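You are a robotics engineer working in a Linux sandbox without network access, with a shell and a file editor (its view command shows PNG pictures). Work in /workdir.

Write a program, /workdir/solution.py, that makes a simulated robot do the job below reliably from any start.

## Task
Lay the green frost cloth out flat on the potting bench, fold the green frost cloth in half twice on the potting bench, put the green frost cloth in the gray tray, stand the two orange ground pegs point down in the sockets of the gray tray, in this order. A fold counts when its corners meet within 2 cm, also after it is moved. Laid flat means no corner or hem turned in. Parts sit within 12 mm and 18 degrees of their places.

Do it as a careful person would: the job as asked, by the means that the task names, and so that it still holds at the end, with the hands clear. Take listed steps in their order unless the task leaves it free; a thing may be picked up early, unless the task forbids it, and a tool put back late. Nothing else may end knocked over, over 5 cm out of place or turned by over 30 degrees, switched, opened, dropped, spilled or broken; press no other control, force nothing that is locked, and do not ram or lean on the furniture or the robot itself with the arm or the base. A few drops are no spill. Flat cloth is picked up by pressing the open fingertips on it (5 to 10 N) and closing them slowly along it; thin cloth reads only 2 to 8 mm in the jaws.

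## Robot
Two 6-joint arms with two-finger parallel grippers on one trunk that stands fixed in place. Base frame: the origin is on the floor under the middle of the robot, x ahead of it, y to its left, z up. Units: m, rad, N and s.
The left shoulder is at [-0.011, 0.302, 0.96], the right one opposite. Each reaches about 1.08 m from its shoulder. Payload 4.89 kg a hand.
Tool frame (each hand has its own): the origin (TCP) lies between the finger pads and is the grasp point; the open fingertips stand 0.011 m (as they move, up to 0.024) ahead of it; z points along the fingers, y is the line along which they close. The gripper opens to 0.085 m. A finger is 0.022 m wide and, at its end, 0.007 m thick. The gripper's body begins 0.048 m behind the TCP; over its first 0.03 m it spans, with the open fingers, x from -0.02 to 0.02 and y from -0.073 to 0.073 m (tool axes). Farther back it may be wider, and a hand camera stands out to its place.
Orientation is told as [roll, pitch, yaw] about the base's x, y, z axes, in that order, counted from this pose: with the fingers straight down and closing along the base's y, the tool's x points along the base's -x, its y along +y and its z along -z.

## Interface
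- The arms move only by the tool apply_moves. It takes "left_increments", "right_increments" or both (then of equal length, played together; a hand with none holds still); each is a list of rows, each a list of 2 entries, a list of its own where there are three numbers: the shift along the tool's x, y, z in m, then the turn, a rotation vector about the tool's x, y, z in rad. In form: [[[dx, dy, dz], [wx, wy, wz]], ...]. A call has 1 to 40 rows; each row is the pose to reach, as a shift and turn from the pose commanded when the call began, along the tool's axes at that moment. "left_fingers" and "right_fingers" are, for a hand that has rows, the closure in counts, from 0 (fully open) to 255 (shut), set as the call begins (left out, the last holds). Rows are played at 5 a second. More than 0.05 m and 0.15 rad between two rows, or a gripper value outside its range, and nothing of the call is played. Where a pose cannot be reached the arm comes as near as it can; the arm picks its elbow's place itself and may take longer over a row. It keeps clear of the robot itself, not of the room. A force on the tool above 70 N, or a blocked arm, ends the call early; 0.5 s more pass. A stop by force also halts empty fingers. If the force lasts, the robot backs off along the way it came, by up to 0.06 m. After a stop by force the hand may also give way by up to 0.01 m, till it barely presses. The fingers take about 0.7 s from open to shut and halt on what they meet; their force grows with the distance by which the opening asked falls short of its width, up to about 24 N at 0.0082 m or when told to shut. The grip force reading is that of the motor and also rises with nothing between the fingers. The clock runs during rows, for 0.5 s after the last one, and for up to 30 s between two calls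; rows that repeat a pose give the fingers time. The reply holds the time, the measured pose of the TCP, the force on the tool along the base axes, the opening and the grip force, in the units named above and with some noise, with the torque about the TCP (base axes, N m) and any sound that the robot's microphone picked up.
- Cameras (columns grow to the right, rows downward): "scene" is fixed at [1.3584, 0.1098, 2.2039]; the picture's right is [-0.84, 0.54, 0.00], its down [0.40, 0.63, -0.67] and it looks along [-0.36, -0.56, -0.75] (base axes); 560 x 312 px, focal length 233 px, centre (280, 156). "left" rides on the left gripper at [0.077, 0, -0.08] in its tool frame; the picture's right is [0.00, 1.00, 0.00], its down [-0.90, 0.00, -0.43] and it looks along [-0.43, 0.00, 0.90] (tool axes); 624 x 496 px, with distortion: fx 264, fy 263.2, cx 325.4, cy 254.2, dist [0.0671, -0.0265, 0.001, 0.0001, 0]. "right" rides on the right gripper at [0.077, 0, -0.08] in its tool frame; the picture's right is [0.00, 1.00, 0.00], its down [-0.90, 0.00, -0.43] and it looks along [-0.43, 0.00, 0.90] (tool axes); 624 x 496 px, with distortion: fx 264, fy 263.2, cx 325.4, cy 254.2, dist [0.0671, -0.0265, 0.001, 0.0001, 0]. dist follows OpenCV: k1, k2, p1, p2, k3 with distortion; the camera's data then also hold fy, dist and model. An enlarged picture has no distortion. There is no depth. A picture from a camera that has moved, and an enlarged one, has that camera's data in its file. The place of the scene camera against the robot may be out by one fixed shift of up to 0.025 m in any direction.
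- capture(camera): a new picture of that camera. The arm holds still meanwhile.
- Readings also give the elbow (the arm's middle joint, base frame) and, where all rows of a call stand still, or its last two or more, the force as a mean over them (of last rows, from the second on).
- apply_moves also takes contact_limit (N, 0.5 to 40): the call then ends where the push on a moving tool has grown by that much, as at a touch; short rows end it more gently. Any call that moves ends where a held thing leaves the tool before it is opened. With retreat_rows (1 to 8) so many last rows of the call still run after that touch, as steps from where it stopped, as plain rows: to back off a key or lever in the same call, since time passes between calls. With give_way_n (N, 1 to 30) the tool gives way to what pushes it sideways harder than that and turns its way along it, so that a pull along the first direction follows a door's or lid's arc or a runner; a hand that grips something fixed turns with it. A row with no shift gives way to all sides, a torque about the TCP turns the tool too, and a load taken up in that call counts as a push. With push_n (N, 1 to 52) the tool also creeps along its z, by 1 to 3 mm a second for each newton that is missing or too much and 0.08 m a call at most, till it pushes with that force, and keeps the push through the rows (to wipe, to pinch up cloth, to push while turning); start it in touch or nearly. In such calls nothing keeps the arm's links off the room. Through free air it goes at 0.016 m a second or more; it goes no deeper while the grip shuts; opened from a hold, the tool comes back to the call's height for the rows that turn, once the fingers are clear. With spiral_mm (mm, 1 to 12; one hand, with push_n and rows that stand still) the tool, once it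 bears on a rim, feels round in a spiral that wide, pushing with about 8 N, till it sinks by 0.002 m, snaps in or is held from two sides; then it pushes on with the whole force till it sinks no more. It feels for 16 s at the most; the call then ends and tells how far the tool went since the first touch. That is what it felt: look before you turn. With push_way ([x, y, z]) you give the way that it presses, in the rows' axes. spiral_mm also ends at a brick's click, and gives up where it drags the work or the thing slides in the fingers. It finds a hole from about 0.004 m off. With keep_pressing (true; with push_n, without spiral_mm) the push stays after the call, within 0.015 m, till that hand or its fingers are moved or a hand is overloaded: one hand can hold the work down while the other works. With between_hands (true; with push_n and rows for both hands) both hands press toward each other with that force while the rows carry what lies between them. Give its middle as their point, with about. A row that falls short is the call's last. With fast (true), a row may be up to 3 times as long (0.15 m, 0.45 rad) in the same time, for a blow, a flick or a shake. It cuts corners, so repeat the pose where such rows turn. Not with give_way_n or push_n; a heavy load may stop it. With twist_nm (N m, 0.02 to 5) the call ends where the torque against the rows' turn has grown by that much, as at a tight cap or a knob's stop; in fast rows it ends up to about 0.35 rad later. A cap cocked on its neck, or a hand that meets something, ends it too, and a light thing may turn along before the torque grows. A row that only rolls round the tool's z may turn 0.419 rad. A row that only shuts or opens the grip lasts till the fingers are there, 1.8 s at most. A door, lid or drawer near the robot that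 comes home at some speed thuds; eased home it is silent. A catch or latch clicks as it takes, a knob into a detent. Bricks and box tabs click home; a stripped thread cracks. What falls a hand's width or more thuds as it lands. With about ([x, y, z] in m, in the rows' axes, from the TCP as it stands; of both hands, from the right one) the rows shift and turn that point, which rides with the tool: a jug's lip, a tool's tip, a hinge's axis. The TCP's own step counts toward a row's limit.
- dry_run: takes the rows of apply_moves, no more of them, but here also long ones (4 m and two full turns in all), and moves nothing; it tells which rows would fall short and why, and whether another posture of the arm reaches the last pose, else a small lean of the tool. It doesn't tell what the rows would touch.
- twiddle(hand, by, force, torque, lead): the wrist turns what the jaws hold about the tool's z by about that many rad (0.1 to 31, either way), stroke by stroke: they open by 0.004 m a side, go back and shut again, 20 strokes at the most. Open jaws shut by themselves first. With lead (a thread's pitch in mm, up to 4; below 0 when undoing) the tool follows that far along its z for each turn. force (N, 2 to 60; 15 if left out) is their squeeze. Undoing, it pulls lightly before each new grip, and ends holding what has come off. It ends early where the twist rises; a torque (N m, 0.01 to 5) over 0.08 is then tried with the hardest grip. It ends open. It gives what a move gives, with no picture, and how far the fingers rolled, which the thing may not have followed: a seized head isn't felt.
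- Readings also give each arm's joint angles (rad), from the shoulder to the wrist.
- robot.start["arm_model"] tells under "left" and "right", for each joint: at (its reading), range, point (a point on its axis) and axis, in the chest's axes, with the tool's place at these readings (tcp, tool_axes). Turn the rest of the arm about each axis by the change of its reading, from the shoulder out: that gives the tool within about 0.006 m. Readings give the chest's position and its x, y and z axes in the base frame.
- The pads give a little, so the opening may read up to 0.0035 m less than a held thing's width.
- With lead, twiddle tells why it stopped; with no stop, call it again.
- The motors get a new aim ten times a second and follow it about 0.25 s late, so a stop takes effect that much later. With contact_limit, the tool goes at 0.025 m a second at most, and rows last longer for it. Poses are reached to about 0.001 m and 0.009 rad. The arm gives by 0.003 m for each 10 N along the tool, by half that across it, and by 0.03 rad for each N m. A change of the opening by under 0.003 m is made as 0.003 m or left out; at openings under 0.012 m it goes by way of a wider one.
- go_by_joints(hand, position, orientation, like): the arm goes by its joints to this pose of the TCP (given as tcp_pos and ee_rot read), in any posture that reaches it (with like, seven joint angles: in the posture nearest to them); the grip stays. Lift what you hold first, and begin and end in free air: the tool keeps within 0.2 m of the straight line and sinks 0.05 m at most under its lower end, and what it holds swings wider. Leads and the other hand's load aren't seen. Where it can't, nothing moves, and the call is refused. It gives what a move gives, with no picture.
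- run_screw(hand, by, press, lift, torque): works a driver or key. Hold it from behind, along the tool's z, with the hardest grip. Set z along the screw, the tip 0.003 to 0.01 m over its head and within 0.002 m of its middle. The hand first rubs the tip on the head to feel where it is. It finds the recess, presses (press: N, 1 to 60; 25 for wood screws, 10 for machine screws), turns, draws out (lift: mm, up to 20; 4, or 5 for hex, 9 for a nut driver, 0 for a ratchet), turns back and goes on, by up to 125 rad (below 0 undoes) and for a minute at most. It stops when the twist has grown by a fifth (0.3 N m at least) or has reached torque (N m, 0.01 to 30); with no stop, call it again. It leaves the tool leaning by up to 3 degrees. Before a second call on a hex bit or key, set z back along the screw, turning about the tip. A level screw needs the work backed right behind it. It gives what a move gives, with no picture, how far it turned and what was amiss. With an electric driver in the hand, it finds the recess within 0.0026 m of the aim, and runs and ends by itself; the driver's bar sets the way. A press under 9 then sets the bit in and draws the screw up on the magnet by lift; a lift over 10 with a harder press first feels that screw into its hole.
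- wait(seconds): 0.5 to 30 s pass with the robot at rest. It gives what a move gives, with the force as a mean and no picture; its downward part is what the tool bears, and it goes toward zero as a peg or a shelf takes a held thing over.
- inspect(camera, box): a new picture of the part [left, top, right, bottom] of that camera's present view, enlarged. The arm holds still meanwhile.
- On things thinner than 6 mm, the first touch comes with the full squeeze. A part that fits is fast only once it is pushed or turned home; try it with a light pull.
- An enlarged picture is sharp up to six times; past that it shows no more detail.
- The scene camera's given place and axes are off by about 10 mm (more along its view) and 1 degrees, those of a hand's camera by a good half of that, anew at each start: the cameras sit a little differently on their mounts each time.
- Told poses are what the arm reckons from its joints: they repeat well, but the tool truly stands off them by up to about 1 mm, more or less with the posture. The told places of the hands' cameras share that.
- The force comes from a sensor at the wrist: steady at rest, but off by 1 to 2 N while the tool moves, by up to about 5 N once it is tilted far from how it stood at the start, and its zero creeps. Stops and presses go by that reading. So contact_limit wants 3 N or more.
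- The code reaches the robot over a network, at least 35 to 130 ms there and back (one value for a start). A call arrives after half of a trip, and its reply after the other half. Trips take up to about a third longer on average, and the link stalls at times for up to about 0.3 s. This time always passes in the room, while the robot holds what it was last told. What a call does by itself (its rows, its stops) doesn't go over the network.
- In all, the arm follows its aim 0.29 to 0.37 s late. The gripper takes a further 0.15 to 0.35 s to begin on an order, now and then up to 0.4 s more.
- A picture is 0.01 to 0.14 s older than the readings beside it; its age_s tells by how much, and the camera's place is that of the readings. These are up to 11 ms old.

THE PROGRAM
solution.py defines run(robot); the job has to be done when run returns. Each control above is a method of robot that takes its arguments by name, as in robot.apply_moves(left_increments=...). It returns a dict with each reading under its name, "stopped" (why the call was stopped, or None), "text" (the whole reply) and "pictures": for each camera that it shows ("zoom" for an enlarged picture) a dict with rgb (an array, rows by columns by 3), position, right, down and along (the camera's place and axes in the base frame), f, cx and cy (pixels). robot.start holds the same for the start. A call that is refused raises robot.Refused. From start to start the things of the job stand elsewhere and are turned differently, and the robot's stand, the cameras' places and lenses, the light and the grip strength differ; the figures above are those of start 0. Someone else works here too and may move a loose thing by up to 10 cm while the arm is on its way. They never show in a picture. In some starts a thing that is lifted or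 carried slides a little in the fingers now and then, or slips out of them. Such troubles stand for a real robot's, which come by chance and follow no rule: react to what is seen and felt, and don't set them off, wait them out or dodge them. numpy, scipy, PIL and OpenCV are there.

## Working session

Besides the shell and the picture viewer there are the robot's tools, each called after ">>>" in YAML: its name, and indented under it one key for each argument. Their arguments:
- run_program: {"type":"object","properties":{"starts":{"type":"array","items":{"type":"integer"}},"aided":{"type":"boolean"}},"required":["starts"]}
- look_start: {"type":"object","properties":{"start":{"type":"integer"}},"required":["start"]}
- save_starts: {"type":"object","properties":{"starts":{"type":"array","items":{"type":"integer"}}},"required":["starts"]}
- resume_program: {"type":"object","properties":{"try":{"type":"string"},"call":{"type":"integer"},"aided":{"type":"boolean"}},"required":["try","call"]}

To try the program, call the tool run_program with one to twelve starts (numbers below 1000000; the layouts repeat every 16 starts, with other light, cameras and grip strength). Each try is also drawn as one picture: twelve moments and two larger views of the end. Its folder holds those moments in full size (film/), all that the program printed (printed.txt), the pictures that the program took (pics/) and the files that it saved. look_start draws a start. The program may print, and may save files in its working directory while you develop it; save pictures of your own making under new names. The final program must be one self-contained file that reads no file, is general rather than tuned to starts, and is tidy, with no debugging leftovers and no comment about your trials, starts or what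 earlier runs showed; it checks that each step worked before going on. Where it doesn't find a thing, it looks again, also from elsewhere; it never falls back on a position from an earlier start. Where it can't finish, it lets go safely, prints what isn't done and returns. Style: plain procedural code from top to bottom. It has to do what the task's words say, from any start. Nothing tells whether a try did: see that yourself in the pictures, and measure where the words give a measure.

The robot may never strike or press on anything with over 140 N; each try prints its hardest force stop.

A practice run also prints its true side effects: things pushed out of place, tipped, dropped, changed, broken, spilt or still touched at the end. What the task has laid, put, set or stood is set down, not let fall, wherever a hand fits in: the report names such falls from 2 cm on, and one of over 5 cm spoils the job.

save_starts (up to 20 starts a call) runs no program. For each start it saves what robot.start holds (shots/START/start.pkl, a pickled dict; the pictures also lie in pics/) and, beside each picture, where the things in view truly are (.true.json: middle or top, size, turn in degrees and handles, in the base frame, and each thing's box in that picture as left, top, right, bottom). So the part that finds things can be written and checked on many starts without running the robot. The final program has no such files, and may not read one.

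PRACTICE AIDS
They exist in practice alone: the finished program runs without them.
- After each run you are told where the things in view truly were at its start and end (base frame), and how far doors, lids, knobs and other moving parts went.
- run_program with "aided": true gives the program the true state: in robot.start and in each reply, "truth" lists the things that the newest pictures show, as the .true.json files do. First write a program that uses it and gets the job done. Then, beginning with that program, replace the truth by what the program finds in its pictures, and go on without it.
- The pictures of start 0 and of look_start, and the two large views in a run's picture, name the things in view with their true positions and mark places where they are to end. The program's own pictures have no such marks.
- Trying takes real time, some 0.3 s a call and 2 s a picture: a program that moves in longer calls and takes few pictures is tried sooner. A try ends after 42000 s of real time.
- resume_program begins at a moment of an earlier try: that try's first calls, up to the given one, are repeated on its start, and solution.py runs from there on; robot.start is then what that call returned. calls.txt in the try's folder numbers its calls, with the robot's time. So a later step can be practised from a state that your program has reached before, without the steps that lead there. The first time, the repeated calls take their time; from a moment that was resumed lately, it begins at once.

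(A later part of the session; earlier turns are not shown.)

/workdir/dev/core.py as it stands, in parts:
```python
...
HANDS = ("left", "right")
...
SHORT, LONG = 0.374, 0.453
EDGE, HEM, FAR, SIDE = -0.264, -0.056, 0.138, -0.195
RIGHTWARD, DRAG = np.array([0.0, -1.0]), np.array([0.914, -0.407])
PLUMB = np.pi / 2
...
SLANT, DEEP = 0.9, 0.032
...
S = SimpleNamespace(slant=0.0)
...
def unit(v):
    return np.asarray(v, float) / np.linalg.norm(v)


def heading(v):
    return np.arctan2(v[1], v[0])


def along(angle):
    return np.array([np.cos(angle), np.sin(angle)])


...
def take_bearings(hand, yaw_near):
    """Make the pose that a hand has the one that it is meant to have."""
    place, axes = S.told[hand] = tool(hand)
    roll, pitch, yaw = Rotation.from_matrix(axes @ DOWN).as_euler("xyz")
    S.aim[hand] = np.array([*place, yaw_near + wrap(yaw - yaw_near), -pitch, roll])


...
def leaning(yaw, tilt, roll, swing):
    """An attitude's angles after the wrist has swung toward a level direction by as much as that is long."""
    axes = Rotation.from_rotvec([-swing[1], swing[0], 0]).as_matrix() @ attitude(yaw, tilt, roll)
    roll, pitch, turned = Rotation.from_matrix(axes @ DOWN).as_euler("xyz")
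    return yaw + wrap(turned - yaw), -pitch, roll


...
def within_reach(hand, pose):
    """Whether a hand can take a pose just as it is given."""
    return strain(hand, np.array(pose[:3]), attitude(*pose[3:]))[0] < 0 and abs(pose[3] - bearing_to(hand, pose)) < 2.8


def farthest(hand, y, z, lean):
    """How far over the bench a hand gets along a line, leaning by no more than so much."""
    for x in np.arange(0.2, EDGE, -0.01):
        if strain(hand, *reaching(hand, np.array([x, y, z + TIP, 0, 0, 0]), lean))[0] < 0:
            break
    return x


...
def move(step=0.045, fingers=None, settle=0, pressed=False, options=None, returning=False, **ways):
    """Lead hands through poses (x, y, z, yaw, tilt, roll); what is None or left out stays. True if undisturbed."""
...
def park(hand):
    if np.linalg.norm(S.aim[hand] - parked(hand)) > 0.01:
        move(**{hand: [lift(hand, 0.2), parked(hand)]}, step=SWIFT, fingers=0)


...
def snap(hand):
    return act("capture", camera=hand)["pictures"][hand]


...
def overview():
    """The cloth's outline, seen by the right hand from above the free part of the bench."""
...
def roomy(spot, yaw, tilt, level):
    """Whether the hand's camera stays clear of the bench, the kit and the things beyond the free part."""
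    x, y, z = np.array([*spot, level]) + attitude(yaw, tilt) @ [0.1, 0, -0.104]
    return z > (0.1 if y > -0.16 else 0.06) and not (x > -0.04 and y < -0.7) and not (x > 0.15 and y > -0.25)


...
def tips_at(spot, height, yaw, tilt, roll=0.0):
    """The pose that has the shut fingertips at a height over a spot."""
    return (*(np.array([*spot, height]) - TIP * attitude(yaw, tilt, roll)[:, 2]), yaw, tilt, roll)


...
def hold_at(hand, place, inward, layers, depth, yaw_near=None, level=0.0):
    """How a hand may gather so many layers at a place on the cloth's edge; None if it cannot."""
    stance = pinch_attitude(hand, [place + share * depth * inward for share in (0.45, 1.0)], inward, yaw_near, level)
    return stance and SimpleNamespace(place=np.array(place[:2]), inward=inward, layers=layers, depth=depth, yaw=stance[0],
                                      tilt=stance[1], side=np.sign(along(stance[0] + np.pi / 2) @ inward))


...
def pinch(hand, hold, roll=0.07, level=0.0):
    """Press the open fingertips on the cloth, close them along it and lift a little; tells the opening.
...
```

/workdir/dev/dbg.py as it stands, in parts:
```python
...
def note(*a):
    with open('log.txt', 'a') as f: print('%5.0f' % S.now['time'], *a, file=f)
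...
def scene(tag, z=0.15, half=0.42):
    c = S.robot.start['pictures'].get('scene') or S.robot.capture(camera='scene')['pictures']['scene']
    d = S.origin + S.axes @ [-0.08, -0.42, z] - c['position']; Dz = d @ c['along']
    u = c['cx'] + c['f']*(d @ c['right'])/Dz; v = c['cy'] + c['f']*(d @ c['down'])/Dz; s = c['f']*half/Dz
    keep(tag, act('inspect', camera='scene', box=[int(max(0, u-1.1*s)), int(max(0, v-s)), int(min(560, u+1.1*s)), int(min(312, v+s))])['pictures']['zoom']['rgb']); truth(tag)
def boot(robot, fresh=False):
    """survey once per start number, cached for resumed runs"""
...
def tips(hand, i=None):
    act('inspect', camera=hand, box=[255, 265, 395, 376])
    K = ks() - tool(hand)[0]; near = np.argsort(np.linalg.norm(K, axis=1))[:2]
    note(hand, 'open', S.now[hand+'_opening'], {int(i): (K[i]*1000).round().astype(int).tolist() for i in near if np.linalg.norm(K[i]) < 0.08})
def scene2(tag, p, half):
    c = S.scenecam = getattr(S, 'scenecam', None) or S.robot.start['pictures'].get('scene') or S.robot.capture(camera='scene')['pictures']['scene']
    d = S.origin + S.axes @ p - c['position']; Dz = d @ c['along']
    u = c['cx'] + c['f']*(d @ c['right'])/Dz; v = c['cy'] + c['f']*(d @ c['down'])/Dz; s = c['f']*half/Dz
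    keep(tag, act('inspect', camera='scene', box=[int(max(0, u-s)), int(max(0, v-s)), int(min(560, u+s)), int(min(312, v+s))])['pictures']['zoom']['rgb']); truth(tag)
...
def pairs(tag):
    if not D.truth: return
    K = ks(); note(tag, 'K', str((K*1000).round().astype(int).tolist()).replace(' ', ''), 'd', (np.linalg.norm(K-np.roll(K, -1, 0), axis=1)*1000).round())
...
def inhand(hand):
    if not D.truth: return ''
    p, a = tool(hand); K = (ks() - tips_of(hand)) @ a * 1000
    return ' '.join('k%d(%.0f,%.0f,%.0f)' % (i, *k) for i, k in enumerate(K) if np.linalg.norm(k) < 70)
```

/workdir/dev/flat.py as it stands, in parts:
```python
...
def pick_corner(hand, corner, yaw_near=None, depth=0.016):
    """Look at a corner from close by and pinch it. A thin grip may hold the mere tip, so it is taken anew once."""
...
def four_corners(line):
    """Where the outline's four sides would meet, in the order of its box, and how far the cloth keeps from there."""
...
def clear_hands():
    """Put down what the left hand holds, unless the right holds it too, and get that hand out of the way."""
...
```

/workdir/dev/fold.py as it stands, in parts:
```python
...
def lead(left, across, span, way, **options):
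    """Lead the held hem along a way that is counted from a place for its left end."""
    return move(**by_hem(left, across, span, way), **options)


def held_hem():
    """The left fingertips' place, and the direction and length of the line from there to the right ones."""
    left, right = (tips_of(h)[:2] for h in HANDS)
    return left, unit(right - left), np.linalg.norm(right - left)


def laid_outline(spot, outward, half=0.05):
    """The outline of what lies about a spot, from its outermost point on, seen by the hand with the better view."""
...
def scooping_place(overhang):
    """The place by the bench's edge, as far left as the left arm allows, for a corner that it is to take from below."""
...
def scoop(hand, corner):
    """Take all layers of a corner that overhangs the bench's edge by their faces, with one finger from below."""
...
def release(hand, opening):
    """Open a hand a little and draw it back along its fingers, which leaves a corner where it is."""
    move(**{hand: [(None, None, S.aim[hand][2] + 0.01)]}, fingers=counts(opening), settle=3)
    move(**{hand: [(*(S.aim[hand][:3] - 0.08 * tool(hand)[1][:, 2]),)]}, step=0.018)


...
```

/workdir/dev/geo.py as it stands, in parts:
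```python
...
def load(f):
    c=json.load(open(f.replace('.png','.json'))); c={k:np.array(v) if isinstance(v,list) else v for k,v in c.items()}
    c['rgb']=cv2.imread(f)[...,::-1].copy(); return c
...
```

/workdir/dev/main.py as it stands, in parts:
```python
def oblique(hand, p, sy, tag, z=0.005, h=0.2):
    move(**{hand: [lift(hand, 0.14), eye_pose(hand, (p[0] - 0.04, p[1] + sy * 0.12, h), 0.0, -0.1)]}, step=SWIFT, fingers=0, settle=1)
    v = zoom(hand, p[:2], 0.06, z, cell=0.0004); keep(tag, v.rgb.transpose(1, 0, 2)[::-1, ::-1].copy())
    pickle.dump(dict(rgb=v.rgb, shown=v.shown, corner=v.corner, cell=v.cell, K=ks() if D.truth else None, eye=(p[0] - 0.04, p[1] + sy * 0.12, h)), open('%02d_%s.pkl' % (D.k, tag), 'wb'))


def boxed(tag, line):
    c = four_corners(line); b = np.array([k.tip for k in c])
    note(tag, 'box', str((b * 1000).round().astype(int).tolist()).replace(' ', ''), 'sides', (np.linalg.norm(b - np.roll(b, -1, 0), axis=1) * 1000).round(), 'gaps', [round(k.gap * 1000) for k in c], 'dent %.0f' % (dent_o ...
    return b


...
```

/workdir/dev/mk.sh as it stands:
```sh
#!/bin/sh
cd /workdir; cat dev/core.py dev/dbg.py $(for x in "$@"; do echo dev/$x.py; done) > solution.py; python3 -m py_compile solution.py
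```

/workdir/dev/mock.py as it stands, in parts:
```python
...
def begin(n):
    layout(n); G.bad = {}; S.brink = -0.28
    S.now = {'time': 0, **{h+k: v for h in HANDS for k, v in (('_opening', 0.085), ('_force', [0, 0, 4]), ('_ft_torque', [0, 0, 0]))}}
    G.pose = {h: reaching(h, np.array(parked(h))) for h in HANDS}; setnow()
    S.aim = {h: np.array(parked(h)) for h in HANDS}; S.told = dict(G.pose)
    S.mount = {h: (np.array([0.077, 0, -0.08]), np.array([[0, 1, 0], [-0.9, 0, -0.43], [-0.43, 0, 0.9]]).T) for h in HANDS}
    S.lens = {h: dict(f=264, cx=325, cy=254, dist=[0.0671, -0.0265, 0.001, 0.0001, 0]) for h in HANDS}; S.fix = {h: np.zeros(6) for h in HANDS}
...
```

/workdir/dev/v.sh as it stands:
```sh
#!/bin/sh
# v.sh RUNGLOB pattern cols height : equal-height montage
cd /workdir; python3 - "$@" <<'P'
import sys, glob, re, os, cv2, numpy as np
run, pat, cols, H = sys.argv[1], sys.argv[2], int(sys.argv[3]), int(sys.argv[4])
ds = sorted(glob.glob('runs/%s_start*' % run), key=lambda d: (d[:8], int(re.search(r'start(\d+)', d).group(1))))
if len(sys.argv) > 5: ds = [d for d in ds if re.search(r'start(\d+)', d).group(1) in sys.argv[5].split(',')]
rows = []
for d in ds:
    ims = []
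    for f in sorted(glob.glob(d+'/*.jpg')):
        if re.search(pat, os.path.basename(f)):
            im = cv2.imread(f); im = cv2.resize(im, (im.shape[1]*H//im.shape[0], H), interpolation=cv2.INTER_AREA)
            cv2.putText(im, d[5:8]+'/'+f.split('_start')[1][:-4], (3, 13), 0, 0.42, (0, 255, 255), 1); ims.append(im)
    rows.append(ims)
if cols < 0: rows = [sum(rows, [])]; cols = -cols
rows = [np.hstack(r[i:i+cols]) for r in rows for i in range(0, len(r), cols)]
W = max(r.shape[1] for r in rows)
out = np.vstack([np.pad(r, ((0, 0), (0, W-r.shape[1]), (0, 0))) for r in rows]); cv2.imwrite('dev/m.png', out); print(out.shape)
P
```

```bash
cd /workdir
cat > dev/x26.py <<'E'


def by_ridge(left, across, span, way):
    ahead = np.array([-across[1], across[0]])
    return {h: [tips_at(left + run * ahead + share * span * across, height, *leaning(heading(across) + turn, 0.0, 0.0, lean * ahead * (share or 0.4)))
                for run, height, lean in way] for h, share, turn in (("left", 0, np.pi), ("right", 1, 0.0))}


def run(robot):
    boot(robot); S.brink = -0.2849
    line = overview(); tips = [c.tip for c in four_corners(line)]
    across = unit(tips[2] + tips[3] - tips[0] - tips[1]); ahead = np.array([-across[1], across[0]])
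    for hand, middle, inward, yaw in (("right", (tips[2] + tips[3]) / 2, -across, -1.57), ("left", (tips[0] + tips[1]) / 2, across, 1.57)):
        pinch(hand, hold_at(hand, middle + 0.012 * inward, ahead, 1, 0.0, yaw), roll=0.0)
    left, across, span = held_hem(); scene2('tents', [-0.0, -0.42, 0.0], 0.3)
    move(**by_ridge(left, across, span, [(0, 0.08, 0), (-0.05, 0.21, 0)]), step=0.03, settle=3); scene('hang', 0.1, 0.33); pairs('hang')
    note(S.now['left_opening'], S.now['right_opening'], span)
    corner, across = scooping_place(0.023), along(0.07 - np.pi / 2); start = corner + 0.012 * across
    move(**by_ridge(start, across, span, [(-0.03, 0.2, 0)]), step=0.035, settle=4); snap('right'); pairs('out')
    move(**by_ridge(start, across, span, [(-0.03, 0.125, 0), (0.04, 0.11, 0.2), (0.11, 0.06, 0.5), (0.16, 0.02, 0.7)]), step=0.02, settle=1)
    scene('laid', 0.0, 0.33); pairs('laid')
    release('right', 0.03); release('left', 0.03); clear_hands()
    line = overview(); pairs('F1'); b = boxed('F1', line)
    oblique('right', b[1], -0.7, 'closed')
    loose, closed = four_corners(line)[:2]
    park("right")
    scoop("left", loose)
    note(pick_corner("right", closed, -0.8, 0.018))
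    S.turn, S.slant = {h: 0.0 for h in HANDS}, SLANT
    left, across, span = held_hem()
    lead(left + [0.03, 0.0], along(-0.6), span, [(0.0, 0.15, 2.2)], step=0.04)
    left, top = np.array([-0.2, SIDE - 0.05]), [(0.0, LONG + 0.03, PLUMB)]
    lead(left, RIGHTWARD, span, top)
    lead(left, RIGHTWARD, SHORT / 2 - 0.02, top, step=0.0008, options={"contact_limit": 3})
    span = held_hem()[2] - 0.003
    scene('hang', 0.25, 0.42); note('span %.3f' % span, [(S.now[h + '_opening'], inhand(h)) for h in HANDS])
E
dev/mk.sh flat fold main x26
```

```text
(no output)
```

>>> resume_program:
  try: "071_start14"
  call: 104
  aided: true

```text
start 14: the program ran to its end; ended at 310 s after 51 calls; force stops 0; side effects: frost cloth is still touched; picture: runs/080_start14/film.png
truly, at the start (base frame, m): green frost cloth middle [0.789, -0.185, 0.828], its own corners [[0.78, -0.066, 0.801], [0.687, -0.142, 0.816], [0.849, -0.288, 0.807], [0.803, -0.12, 0.839]], 16% lying open; potting bench top [1.11, 0.41, 0.8], turned -90.0 degrees; gray tray top [0.864, 0.25, 0.817], turned -90.0 degrees; orange ground peg middle [0.637, 0.318, 0.82], turned 180.0 degrees; orange ground peg middle [0.637, 0.182, 0.82], turned 0.0 degrees; frost kit board middle [0.812, 0.25, 0.806], turned -90.0 degrees; gray tray middle [0.851, 0.25, 0.838], turned -90.0 degrees
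truly, at the end (base frame, m): green frost cloth middle [0.665, -0.064, 1.071], its own corners [[0.666, 0.016, 1.298], [0.665, 0.024, 1.294], [0.67, 0.01, 0.843], [0.695, 0.018, 0.853]], 5% lying open; potting bench top [1.11, 0.41, 0.8], turned -90.0 degrees; gray tray top [0.864, 0.25, 0.817], turned -90.0 degrees; orange ground peg middle [0.637, 0.318, 0.82], turned 180.0 degrees; orange ground peg middle [0.637, 0.182, 0.82], turned 0.0 degrees
truly, parts that move: small spray bottle trigger turns from 0 (shut) to 20 (open) degrees: -0 at the start, -0 to -0 on the way, -0 at the end
```

```bash
cd /workdir; cat runs/080_start14/log.txt | cut -c1-200; dev/v.sh 080 '.' 5 330
```

```text
  214 over open 1.0 [[176,-191,1],[-192,-198,14],[-191,-646,1],[176,-637,19]]
  227    pinch right 0.0 0.003 k3 163
  242    pinch left 0.0 0.003 k1 163
  242 tents open 0.91 [[156,-188,1],[-171,-199,14],[-171,-649,1],[158,-638,19]]
  246 hang open 0.1 [[-58,-193,42],[-70,-198,43],[-60,-646,42],[-32,-637,46]]
  246 hang K [[-58,-193,42],[-70,-198,43],[-60,-646,42],[-32,-637,46]] d [ 12. 448.  30. 445.]
  246 0.003 0.003 0.430562924652684
  249 out K [[-333,-207,31],[-345,-212,32],[-314,-660,31],[-288,-651,34]] d [ 13. 448.  28. 447.]
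  253 laid open 0.5 [[-310,-207,-11],[-314,-214,3],[-280,-660,3],[-282,-660,1]]
  253 laid K [[-310,-207,-11],[-314,-214,3],[-280,-660,3],[-282,-660,1]] d [ 16. 448.   3. 454.]
  266 over open 0.51 [[-308,-207,-14],[-314,-213,1],[-280,-660,3],[-282,-660,1]]
  266 F1 K [[-308,-207,-14],[-314,-213,1],[-280,-660,3],[-282,-660,1]] d [ 17. 449.   3. 454.]
  266 F1 box [[-301,-202],[-129,-191],[-96,-644],[-285,-661]] sides [173. 454. 190. 459.] gaps [4, 2, 3, 6] dent 12 area 0.495
  274    scoop left [-0.312 -0.206] -0.75 depth 0.021 0.9 0.0
  274    before K [[-308,-207,-14],[-314,-213,1],[-280,-660,3],[-282,-660,1]] d [ 17. 449.   3. 454.]
  288    scooped 0.0022 k0(1,1,-21) k1(5,-0,-23)
  301    pinch right 0.018 0.0022 k0 167
  301 True
  310 hang open 0.05 [[-200,-234,498],[-201,-226,494],[-196,-240,43],[-171,-233,54]]
  310 span 0.152 [(0.0022, 'k0(-1,-0,-20) k1(7,-1,-23)'), (0.0022, '')]
(660, 2490, 3)
```

View /workdir/dev/m.png

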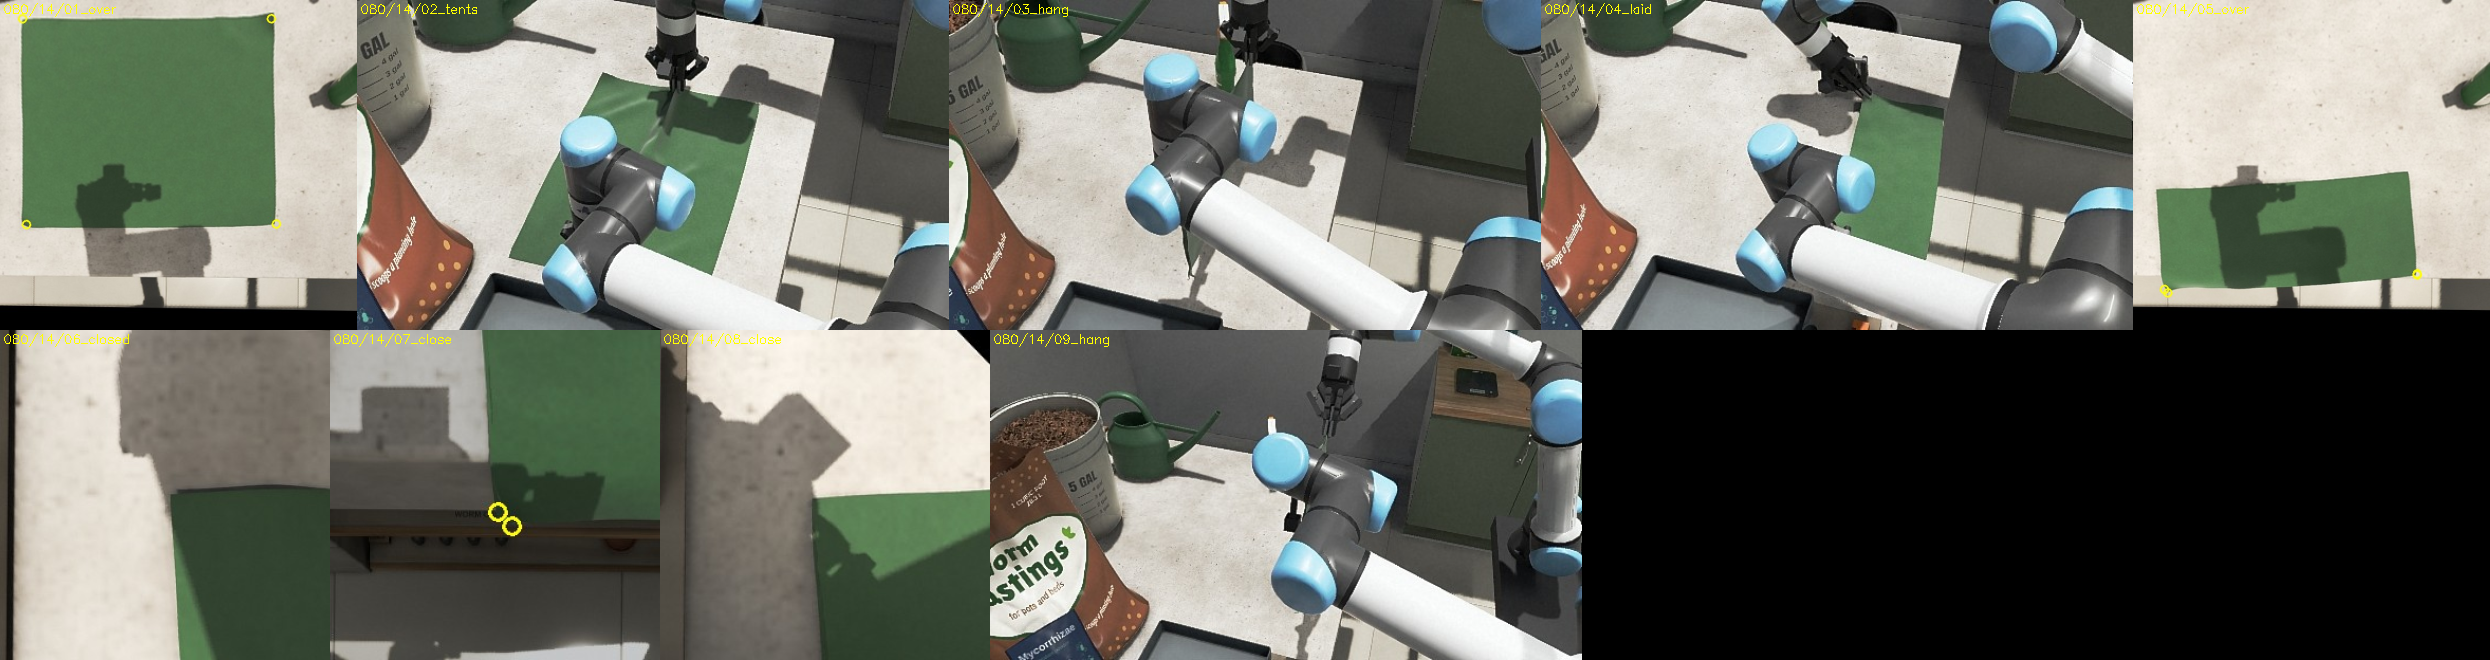

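```bash
cd /workdir
tail -2 runs/080_start14/calls.txt; cat > dev/x27.py <<'E'


def run(robot):
    boot(robot); S.brink = -0.2849; S.depth = 0.021
    S.turn, S.slant = {h: 0.0 for h in HANDS}, SLANT
    take_bearings('left', -1.5); take_bearings('right', -1.5); span = 0.152
    for over, skew, slack in ((0.02, 0.0, 0.7), (0.028, 0.15, 0.7), (0.036, 0.25, 0.7), (0.024, 0.15, 1.0)):
        edge, across = np.array([S.brink, SIDE - 0.06]), along(skew - np.pi / 2)
        drop = LONG - S.depth / np.sqrt(2) - over
        lead(edge, RIGHTWARD, span, [(S.aim['left'][0] - S.brink, LONG + 0.03, PLUMB), (-0.045, LONG + 0.02, PLUMB)], settle=5)
        for st, ac in (([(-0.045, drop, PLUMB)], RIGHTWARD), ([(0.0, drop, PLUMB), (0.05, drop - 0.005 * slack, PLUMB)], RIGHTWARD), ([(0.09, drop - 0.022 * slack, PLUMB), (0.15, drop - 0.062 + 0.02 * (1 - slack), PLUMB)], across),
                   ([(0.2, drop - 0.11, PLUMB), (0.23, drop - 0.145, PLUMB)], across), ([(0.19, 0.185, 1.3)], across)):
            lead(edge, ac, span, st, step=0.02, settle=1)
            snap('right'); pairs('%.3f %s' % (over, np.round(st[-1][:2], 3)))
        lead(edge, across, span, [(0.11, 0.153, 0.8)], step=0.02, settle=1)
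        laid_outline(edge + [-0.0, -0.17], np.array([-1, -1.0]), 0.06); laid_outline(edge + [-0.02, 0.02], np.array([-1, 1.0]), 0.06)
        scene2('lay', [-0.2, -0.33, 0.05], 0.2)
E
dev/mk.sh flat fold x27
```

```text
154 309.6 s capture
155 309.7 s inspect
```

>>> resume_program:
  try: "080_start14"
  call: 155
  aided: true

```text
start 14: the program ran to its end; ended at 379 s after 69 calls; force stops 0; side effects: frost cloth is still touched; picture: runs/081_start14/film.png
truly, at the start (base frame, m): green frost cloth middle [0.789, -0.185, 0.828], its own corners [[0.78, -0.066, 0.801], [0.687, -0.142, 0.816], [0.849, -0.288, 0.807], [0.803, -0.12, 0.839]], 16% lying open; potting bench top [1.11, 0.41, 0.8], turned -90.0 degrees; gray tray top [0.864, 0.25, 0.817], turned -90.0 degrees; orange ground peg middle [0.637, 0.318, 0.82], turned 180.0 degrees; orange ground peg middle [0.637, 0.182, 0.82], turned 0.0 degrees; frost kit board middle [0.812, 0.25, 0.806], turned -90.0 degrees; gray tray middle [0.851, 0.25, 0.838], turned -90.0 degrees
truly, at the end (base frame, m): green frost cloth middle [0.689, -0.056, 0.834], its own corners [[0.688, 0.019, 0.97], [0.693, 0.027, 0.966], [0.562, 0.015, 0.765], [0.579, 0.018, 0.764]], 27% lying open; potting bench top [1.11, 0.41, 0.8], turned -90.0 degrees; gray tray top [0.864, 0.25, 0.817], turned -90.0 degrees; orange ground peg middle [0.637, 0.318, 0.82], turned 180.0 degrees; orange ground peg middle [0.637, 0.182, 0.82], turned 0.0 degrees; frost kit board middle [0.812, 0.25, 0.806], turned -90.0 degrees; gray tray middle [0.851, 0.25, 0.838], turned -90.0 degrees; small spray bottle middle [0.92, -0.535, 0.912], turned 110.0 degrees
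```

```bash
cd /workdir; cat runs/081_start14/log.txt | cut -c1-130; dev/v.sh 081 '.' 10 230
```

```text
  314 0.020 [-0.045  0.418] K [[-330,-242,434],[-331,-234,430],[-337,-247,-22],[-314,-242,-13]] d [  9. 452.  25. 447.]
  316 0.020 [0.05  0.415] K [[-235,-241,430],[-236,-233,426],[-294,-236,-18],[-287,-227,-16]] d [  9. 448.  12. 449.]
  318 0.020 [0.15  0.362] K [[-135,-242,378],[-136,-234,374],[-306,-239,-15],[-289,-231,-19]] d [  9. 425.  19. 426.]
  321 0.020 [0.23  0.273] K [[-55,-242,289],[-56,-235,285],[-309,-239,-10],[-294,-230,-18]] d [  8. 389.  19. 389.]
  323 0.020 [0.19  0.185] K [[-93,-243,200],[-91,-235,196],[-309,-239,-10],[-294,-230,-18]] d [  9. 300.  19. 297.]
  325    by left 281 252 [-0.125 -0.146  0.19 ] [-0.3448 -0.4847]
  325    by right 200 278 [-0.181 -0.429  0.278] [-0.3156 -0.4127]
  325    by left 107 217 [-0.125 -0.146  0.19 ] [-0.2855 -0.2271]
  325    by right 294 148 [-0.181 -0.429  0.278] [-0.2984 -0.2375]
  325 lay open 0.25 [[-176,-248,170],[-170,-241,167],[-309,-239,-10],[-294,-230,-18]]
  332 0.028 [-0.045  0.41 ] K [[-330,-242,426],[-331,-235,422],[-319,-245,-29],[-296,-242,-19]] d [  8. 451.  25. 446.]
  334 0.028 [0.05  0.407] K [[-235,-241,421],[-236,-234,417],[-296,-239,-29],[-287,-231,-27]] d [  8. 450.  12. 451.]
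  336 0.028 [0.15  0.354] K [[-139,-219,370],[-141,-212,366],[-300,-236,-36],[-287,-230,-36]] d [  8. 433.  14. 432.]
  339 0.028 [0.23  0.265] K [[-60,-208,281],[-62,-201,277],[-303,-237,-34],[-287,-232,-36]] d [  8. 395.  17. 391.]
  341 0.028 [0.19  0.185] K [[-96,-214,201],[-96,-206,197],[-303,-237,-34],[-287,-232,-36]] d [  9. 312.  17. 305.]
  343    by left 268 264 [-0.144 -0.123  0.19 ] [-0.3448 -0.4846]
  343    by right 178 264 [-0.156 -0.411  0.278] [-0.3027 -0.4116]
  343    by left 106 215 [-0.144 -0.123  0.19 ] [-0.29   -0.2281]
  343    by right 296 149 [-0.156 -0.411  0.278] [-0.2921 -0.2299]
  343 lay open 0.27 [[-179,-231,170],[-174,-223,166],[-303,-237,-34],[-287,-232,-36]]
  349 0.036 [-0.045  0.402] K [[-330,-242,418],[-331,-234,414],[-315,-244,-37],[-292,-240,-26]] d [  9. 451.  26. 446.]
  352 0.036 [0.05  0.399] K [[-235,-241,414],[-236,-233,410],[-296,-235,-36],[-287,-229,-34]] d [  9. 450.  11. 451.]
  354 0.036 [0.15  0.346] K [[-143,-205,361],[-146,-198,357],[-303,-236,-44],[-287,-231,-42]] d [  9. 432.  17. 429.]
  357 0.036 [0.23  0.257] K [[-66,-186,273],[-68,-179,269],[-306,-236,-43],[-287,-232,-41]] d [  8. 396.  20. 386.]
  359 0.036 [0.19  0.185] K [[-102,-195,201],[-102,-187,196],[-306,-236,-44],[-287,-232,-41]] d [  9. 318.  20. 307.]
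  361    by left 258 268 [-0.157 -0.109  0.189] [-0.3444 -0.485 ]
  361    by right 169 252 [-0.142 -0.397  0.278] [-0.3007 -0.4102]
  361    by left 104 212 [-0.157 -0.109  0.189] [-0.2897 -0.2193]
  361    by right 299 148 [-0.142 -0.397  0.278] [-0.2922 -0.2238]
  361 lay open 0.26 [[-181,-220,170],[-178,-212,166],[-306,-236,-44],[-287,-232,-41]]
  367 0.024 [-0.045  0.414] K [[-331,-243,430],[-332,-235,426],[-332,-243,-25],[-311,-240,-16]] d [  9. 451.  23. 446.]
  370 0.024 [0.05  0.409] K [[-234,-242,424],[-235,-234,420],[-295,-235,-25],[-287,-229,-23]] d [  9. 449.  10. 450.]
  372 0.024 [0.15  0.352] K [[-139,-220,368],[-141,-213,364],[-301,-234,-38],[-287,-229,-38]] d [  8. 433.  15. 432.]
  375 0.024 [0.23  0.269] K [[-60,-207,285],[-62,-200,281],[-305,-233,-34],[-287,-231,-36]] d [  8. 399.  18. 394.]
  377 0.024 [0.19  0.185] K [[-97,-214,201],[-97,-206,197],[-304,-234,-35],[-287,-231,-36]] d [  9. 312.  17. 304.]
  379    by left 267 263 [-0.143 -0.122  0.189] [-0.3444 -0.485 ]
  379    by right 180 263 [-0.157 -0.41   0.278] [-0.2993 -0.4106]
  379    by left 105 215 [-0.143 -0.122  0.189] [-0.2915 -0.2257]
  379    by right 297 148 [-0.157 -0.41   0.278] [-0.2931 -0.2272]
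  379 lay open 0.27 [[-178,-231,170],[-173,-223,166],[-304,-234,-35],[-287,-231,-36]]
(460, 2664, 3)
```

View /workdir/dev/m.png

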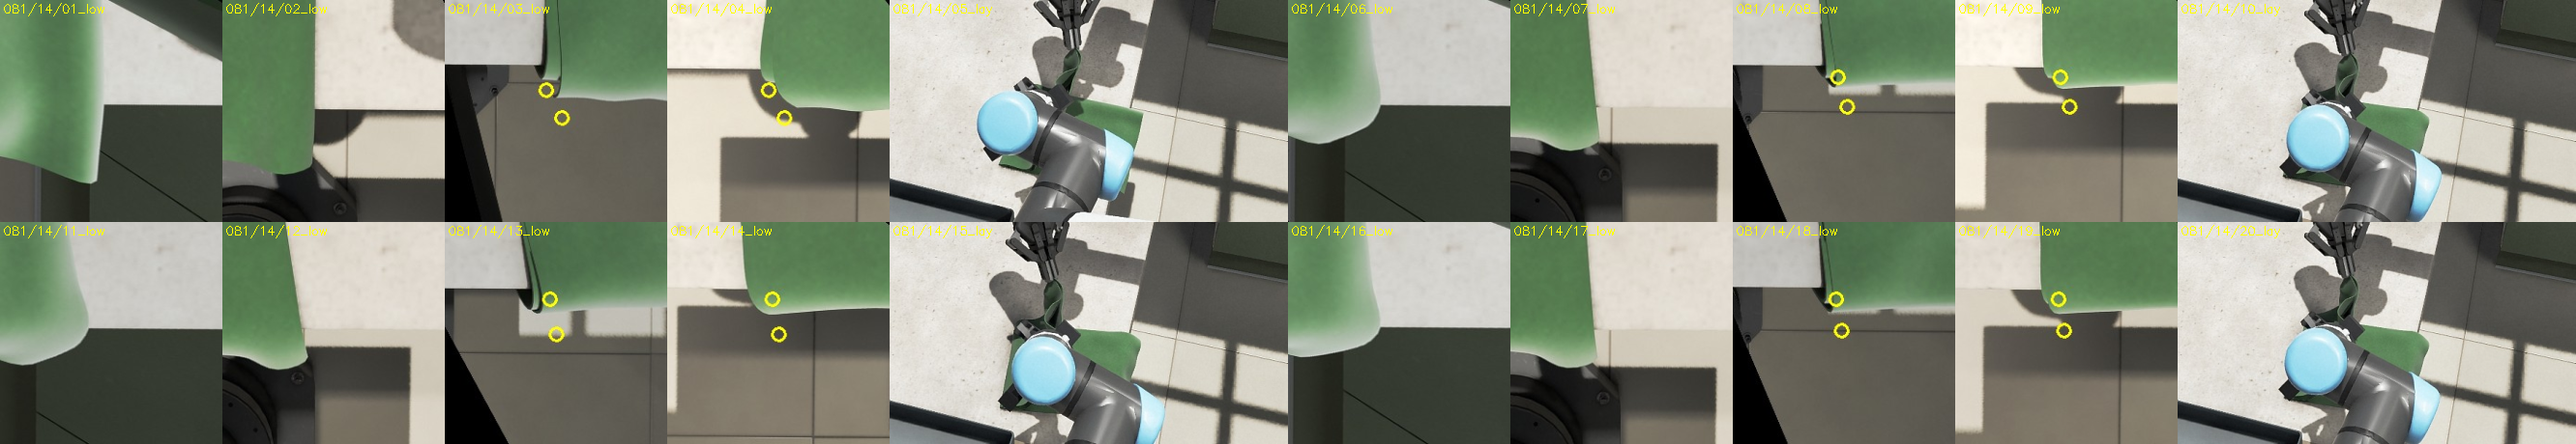

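```bash
cd /workdir
cat dev/mock.py | head -100
```

```text
import sys, inspect, time
exec(open('/workdir/dev/kin.py').read().split("def skeleton")[0])
for f in 'flat fold pegs'.split(): exec(open('/workdir/dev/%s.py' % f).read())
scene2 = shown = scene = pairs = spread_of = keep = lambda *a, **k: None
look = lambda *a: None
near = inhand = lambda h: ''
D = SimpleNamespace(truth=None)
G = SimpleNamespace(poly=None, pose={}, spans=[], bad={}, polys=[])
def setnow():
    for h in HANDS:
        p, a = G.pose[h]
        S.now[h+'_tcp_pos'] = S.origin + S.axes @ p; S.now[h+'_ee_rot'] = Rotation.from_matrix(S.axes @ a @ DOWN).as_euler('xyz')
def flag(kind, v):
    st = [f.function for f in inspect.stack(0)[2:8] if f.function not in ('move', 'act', 'check', 'carry', '<module>', 'flag', 'rise', 'grip')][:2]
    k = (kind, '<'.join(st))
    if v > 0 and v > G.bad.get(k, (0,))[0]: G.bad[k] = (round(float(v), 3), [G.pose[h][0].round(2).tolist() for h in HANDS])
def check():
    sk = {h: skeleton(h, *G.pose[h]) for h in HANDS}
    flag('arms', 0.18 - cdist(*sk.values()).min())
    for h in HANDS:
        p, a = G.pose[h]; flag('strain ' + h, strain(h, p, a)[0] - 0.003)
        b = arm_span(h, p, a)[1]; side = np.array([*along(b+np.pi/2), 0]); ax = unit(np.cross(a[:, 2], side))
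        flag('j5 ' + h, abs(a[:, 2] @ side) - 0.97)
        j6 = np.arctan2(a[:, 1] @ ax, a[:, 1] @ np.cross(ax, a[:, 2]))
        flag('j6 ' + h, abs(j6) - 2.95)
        body = np.vstack([sk[h][20:70], [p - t*a[:, 2] for t in (0.05, 0.1, 0.15)], p + a @ [0.077, 0, -0.08]])
        flag('bottle ' + h, 0.1 - cdist(body, [[0.056, -0.785, z] for z in (0.05, 0.1, 0.15, 0.19)]).min())
        flag('spout ' + h, 0.08 - cdist(body, [[0.23, -0.76, 0.26], [0.3, -0.7, 0.2]]).min())
        over = (body[:, 1] > -0.165) & (body[:, 1] < 0.165) & (np.abs(body[:, 0]) < 0.2)
        if over.any(): flag('tray ' + h, 0.095 - body[over, 2].min())
        flag('low ' + h, 0.04 - body[body[:, 0] > S.brink - 0.04, 2].min(initial=1))
        w = S.now[h + '_opening']; kn = [p + a @ [x, s * (0.032 + w / 2), z] for x in (-0.02, 0.02) for s in (1, -1) for z in (-0.048, -0.078)]
        for nm, pts, r in (('beam ', body, 0.05), ('beamk ', np.array(kn), 0.0)):
            B = S.origin + pts @ S.axes.T; flag(nm + h, np.minimum(0.18 + r - B[:, 0], 0.8 + r - B[:, 2])[np.abs(B[:, 1]) < 0.55 + r].max(initial=0))
        flag('knuckle ' + h, max(min(k[0] - S.brink, 0.015 - k[2]) for k in kn))
def act(name, **args):
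    S.now['stopped'] = None; S.now['text'] = ''
    if name == 'apply_moves':
        start = dict(G.pose); hs = [h for h in HANDS if h+'_increments' in args]; n = len(args[hs[0]+'_increments'])
        for h in hs:
            if h+'_fingers' in args: S.now[h+'_opening'] = max(0.006 if D.__dict__.get('thick') else 0.002, 0.0853*(1-args[h+'_fingers']/255))
        for i in range(n):
            for h in hs:
                d, w = args[h+'_increments'][i]; p, a = start[h]; new = p + a @ d, a @ Rotation.from_rotvec(w).as_matrix()
                k = 3 if args.get('fast') else 1; assert np.linalg.norm(new[0]-G.pose[h][0]) < 0.0501*k and Rotation.from_matrix(G.pose[h][1].T @ new[1]).magnitude() < 0.1501*k
                G.pose[h] = new
            check(); S.now['time'] += 0.2
            T = {h: G.pose[h][0] + TIP*G.pose[h][1][:, 2] for h in HANDS}
            if 'contact_limit' in args and ((T[hs[0]][2] < 0 and T[hs[0]][0] > S.brink + 0.002) or (len(hs) == 2 and np.linalg.norm(T['left']-T['right']) > G.spans[0])):
                S.now['stopped'] = 'touch'
                if len(hs) == 2: G.spans.pop(0)
                break
        S.now['time'] += 0.7; setnow()
    return S.now
def zoom(hand, middle, half, height=0.002, cell=0.001, lowest=0):
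    ticks = np.arange(-half, half, cell); x, y = np.meshgrid(middle[0]+ticks, middle[1]+ticks)
    rgb = np.full((*x.shape, 3), 180, np.uint8); c = np.array(middle[:2]) - half
    if G.polys and half > 0.3: G.poly = G.polys.pop(0)
    if half == 0.16 and G.pulls: G.pulls -= 1; cv2.fillPoly(rgb, [((np.array(rect(-0.3, -0.15, -0.22, -0.3))-c)/cell).round().astype(np.int32)], (60, 120, 70))
    cv2.fillPoly(rgb, [((np.array(G.poly)-c)/cell).round().astype(np.int32)], (60, 120, 70))
    return SimpleNamespace(rgb=rgb, shown=np.ones(x.shape, bool), corner=c, cell=cell, x=x, y=y)
def rect(x0, x1, y0, y1): return [(x0, y0), (x0, y1), (x1, y1), (x1, y0)]
finger_loads = lambda *a: (4.5, 4.5)
def find_tray():
    move(left=[eye_pose("left", (-0.2, 0, 0.32), 0.0, 0.0)], fingers=0); return SimpleNamespace(middle=np.zeros(2), yaw=0.0)
def begin(n):
    layout(n); G.bad = {}; S.brink = -0.28
    S.now = {'time': 0, **{h+k: v for h in HANDS for k, v in (('_opening', 0.085), ('_force', [0, 0, 4]), ('_ft_torque', [0, 0, 0]))}}
    G.pose = {h: reaching(h, np.array(parked(h))) for h in HANDS}; setnow()
    S.aim = {h: np.array(parked(h)) for h in HANDS}; S.told = dict(G.pose)
    S.mount = {h: (np.array([0.077, 0, -0.08]), np.array([[0, 1, 0], [-0.9, 0, -0.43], [-0.43, 0, 0.9]]).T) for h in HANDS}
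    S.lens = {h: dict(f=264, cx=325, cy=254, dist=[0.0671, -0.0265, 0.001, 0.0001, 0]) for h in HANDS}; S.fix = {h: np.zeros(6) for h in HANDS}
def report(n, *a):
    print(n, 't %.0f' % S.now['time'], *a)
    for k, v in G.bad.items(): print('    ', *k, *v)
if __name__ == '__main__':
  for n in map(int, sys.argv[1:]):
    begin(n); r = []; D.thick = 0
    G.poly = rect(-0.2, -0.05, -0.3, -0.55); r.append(pick_corner('right', corners_of(overview())[0]))
    G.poly = [(-0.235, -0.25), (-0.19, -0.35), (-0.1, -0.35), (-0.12, -0.23)]; G.pulls = 4; r.append(take_tail())
    S.turn = {h: np.pi/2 for h in HANDS}; G.spans = [0.55, 0.34]
    G.polys = [[(-0.264, -0.21), (-0.264, -0.73), (-0.06, -0.39)]]; spread(PLUMB, 0.6); clear_hands()
    G.poly = rect(-0.22, 0.1, -0.21, -0.58); r.append(take_hem(near_hem(overview()))); sl = 0.0
    xt = min(farthest('left', SIDE-0.02, LONG, 1.6), farthest('right', SIDE, 0.0, 0.2) + 0.045, 0.1) - 0.045; r.append(round(xt, 2))
    G.spans = [0.355, 0.435]; G.polys = [rect(-0.264, xt, -0.21, -0.58)]; spread(sl, 0.4); r.append(dict(S.turn)); clear_hands()
    G.poly = rect(-0.22, 0.1, -0.19, -0.64); take_hem(near_hem(overview())); G.spans = [0.435]; spread(sl, 0.48); clear_hands()
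    e = min(FAR, farthest("left", SIDE, 0.01, 0.65))
    G.poly = rect(-0.264, min(e, 0.09), -0.19, -0.64); r.append(tidy_up(overview(), []))
    G.poly = [(-0.264, -0.19), (-0.264, -0.64), (0.1, -0.64), (0.09, -0.19)]; r.append(tidy_up(overview(), []))
    for p, i in (((0.125, -0.205), (-1, -1)), ((0.125, -0.63), (-1, 1)), ((-0.22, -0.205), (1, -1)), ((-0.22, -0.63), (1, 1))):
        c = SimpleNamespace(place=np.array(p), inward=unit(i)); r.append(bool(usable(c)) and turn_out(c))
    G.poly = rect(-0.23, 0.144, -0.19, -0.643); line = overview(); r.append(lies_flat(line)); G.spans = [0.435]; first_fold(line)
    D.thick = 1; G.poly = rect(-0.22, -0.035, -0.19, -0.643); second_fold(overview())
    G.poly = rect(-0.22, -0.035, -0.24, -0.47); into_tray(overview())
    park('right'); move(left=[(-0.2, -0.2, 0.3, 0, 0, 0)], fingers=255); clear_hands()
    report(n, r)
```

```bash
cd /workdir; cat > dev/t12.py <<'E'
exec(open('/workdir/dev/mock.py').read().split("if __name__")[0])
for n in (0, 1, 9, 5, 2, 3, 7, 8, 10, 11, 14, 15):
    begin(n); out = []
    for hand, y, yaw in (('left', -0.2, np.pi/2), ('right', -0.63, -np.pi/2)):
        for skew, tm in ((0, 0), (0, 0.8), (0.3, 0.8), (0.5, 0.8)):
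            xs = [x for x in np.arange(-0.3, 0.1, 0.01) if any(all(within_reach(hand, tips_at((x, y), z, yaw + s + k, t)) for z in (0, 0.03)) and roomy((x, y), yaw + s + k, t, 0) for k in (0, -np.sign(yaw)*np.pi) for s in (0, skew, -skew) for t in np.arange(-tm, min(tm, 0.3) + 0.01, 0.1))]
            out.append('%.2f..%.2f' % (min(xs), max(xs)) if xs else 'none')
        out.append('|')
    print(n, {h[0]: S.shoulder[h][:2].round(2).tolist() for h in HANDS}, *out, round(farthest('left', SIDE, 0.03, 0.65), 2))
E
python3 dev/t12.py
```

```text
0 {'l': [-0.8, 0.47], 'r': [-0.8, -0.37]} -0.30..-0.20 -0.30..-0.04 -0.30..0.00 -0.30..0.02 | -0.30..0.06 -0.30..0.09 -0.30..0.09 -0.30..0.09 | -0.0
1 {'l': [-1.07, 0.09], 'r': [-0.47, -0.5]} -0.30..-0.22 -0.30..-0.17 -0.30..-0.11 -0.30..-0.09 | -0.24..0.09 -0.30..0.09 -0.30..0.09 -0.30..0.09 | -0.06
9 {'l': [-1.07, -0.01], 'r': [-0.47, -0.6]} -0.30..-0.19 -0.30..-0.16 -0.30..-0.10 -0.30..-0.07 | -0.21..0.09 -0.25..0.09 -0.30..0.09 -0.30..0.09 | -0.04
5 {'l': [-0.85, 0.22], 'r': [-0.85, -0.62]} -0.30..-0.06 -0.30..0.02 -0.30..0.07 -0.30..0.09 | -0.30..0.04 -0.30..0.04 -0.30..0.09 -0.30..0.09 | 0.11
2 {'l': [-0.7, 0.17], 'r': [-0.7, -0.67]} -0.30..0.09 -0.30..0.09 -0.30..0.09 -0.30..0.09 | -0.30..0.09 -0.30..0.09 -0.30..0.09 -0.30..0.09 | 0.2
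3 {'l': [-0.75, 0.22], 'r': [-0.75, -0.62]} -0.30..0.04 -0.30..0.09 -0.30..0.09 -0.30..0.09 | -0.30..0.09 -0.30..0.09 -0.30..0.09 -0.30..0.09 | 0.2
7 {'l': [-0.65, 0.22], 'r': [-0.65, -0.62]} -0.30..0.09 -0.30..0.09 -0.30..0.09 -0.30..0.09 | -0.30..0.09 -0.30..0.09 -0.30..0.09 -0.30..0.09 | 0.2
8 {'l': [-0.65, 0.12], 'r': [-0.65, -0.72]} -0.30..0.09 -0.30..0.09 -0.30..0.09 -0.30..0.09 | -0.30..0.08 -0.30..0.09 -0.30..0.09 -0.30..0.09 | 0.2
10 {'l': [-0.65, 0.07], 'r': [-0.65, -0.77]} -0.30..0.09 -0.30..0.09 -0.30..0.09 -0.30..0.09 | -0.30..0.07 -0.30..0.09 -0.30..0.09 -0.30..0.09 | 0.2
11 {'l': [-0.45, 0.12], 'r': [-0.45, -0.72]} -0.30..0.09 -0.30..0.09 -0.30..0.09 -0.30..0.09 | -0.21..0.08 -0.30..0.09 -0.30..0.09 -0.30..0.09 | 0.2
14 {'l': [-0.8, 0.17], 'r': [-0.8, -0.67]} -0.30..0.02 -0.30..0.09 -0.30..0.09 -0.30..0.09 | -0.30..0.09 -0.30..0.09 -0.30..0.09 -0.30..0.09 | 0.18
15 {'l': [-0.6, 0.17], 'r': [-0.6, -0.67]} -0.30..0.09 -0.30..0.09 -0.30..0.09 -0.30..0.09 | -0.30..0.09 -0.30..0.09 -0.30..0.09 -0.30..0.09 | 0.2
```

```bash
cd /workdir; python3 - <<'E'
import pickle, numpy as np
for n in (0,1,2,3,5,7,8,9,10,11,14,15):
    c = pickle.load(open('dev/cal/%d.pkl' % n, 'rb')); o, y = c['origin'], c['yaw']
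    R = np.array([[np.cos(y), -np.sin(y)], [np.sin(y), np.cos(y)]])
    print(n, o.round(3), round(np.degrees(y), 1), 'edge at y=-.2/-.65 in base', (o[:2] + R @ [-0.285, -0.2]).round(2), (o[:2] + R @ [-0.285, -0.65]).round(2))
E
ls runs | grep start11 | tail -3; ls runs/071_start11/film | head -20
```

```text
0 [ 0.861 -0.051  0.8  ] -0.1 edge at y=-.2/-.65 in base [ 0.58 -0.25] [ 0.57 -0.7 ]
1 [ 0.752 -0.397  0.801] -44.7 edge at y=-.2/-.65 in base [ 0.41 -0.34] [ 0.09 -0.66]
2 [0.763 0.252 0.8  ] 0.3 edge at y=-.2/-.65 in base [0.48 0.05] [ 0.48 -0.4 ]
3 [0.812 0.2   0.8  ] 0.2 edge at y=-.2/-.65 in base [ 0.53 -0.  ] [ 0.53 -0.45]
5 [0.912 0.201 0.8  ] 0.2 edge at y=-.2/-.65 in base [0.63 0.  ] [ 0.63 -0.45]
7 [0.711 0.2   0.8  ] 0.1 edge at y=-.2/-.65 in base [0.43 0.  ] [ 0.43 -0.45]
8 [0.712 0.302 0.8  ] 0.4 edge at y=-.2/-.65 in base [0.43 0.1 ] [ 0.43 -0.35]
9 [ 0.823 -0.327  0.8  ] -44.9 edge at y=-.2/-.65 in base [ 0.48 -0.27] [ 0.16 -0.59]
10 [0.713 0.35  0.8  ] 0.2 edge at y=-.2/-.65 in base [0.43 0.15] [ 0.43 -0.3 ]
11 [0.514 0.3   0.802] 0.1 edge at y=-.2/-.65 in base [0.23 0.1 ] [ 0.23 -0.35]
14 [0.864 0.251 0.8  ] 0.4 edge at y=-.2/-.65 in base [0.58 0.05] [ 0.58 -0.4 ]
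15 [0.664 0.251 0.8  ] 0.5 edge at y=-.2/-.65 in base [0.38 0.05] [ 0.38 -0.4 ]
059_start11
062_start11
071_start11
00_0s.png
01_31s.png
02_50s.png
03_79s.png
04_99s.png
05_135s.png
06_162s.png
07_207s.png
08_252s.png
09_318s.png
10_378s.png
11_458s.png
```

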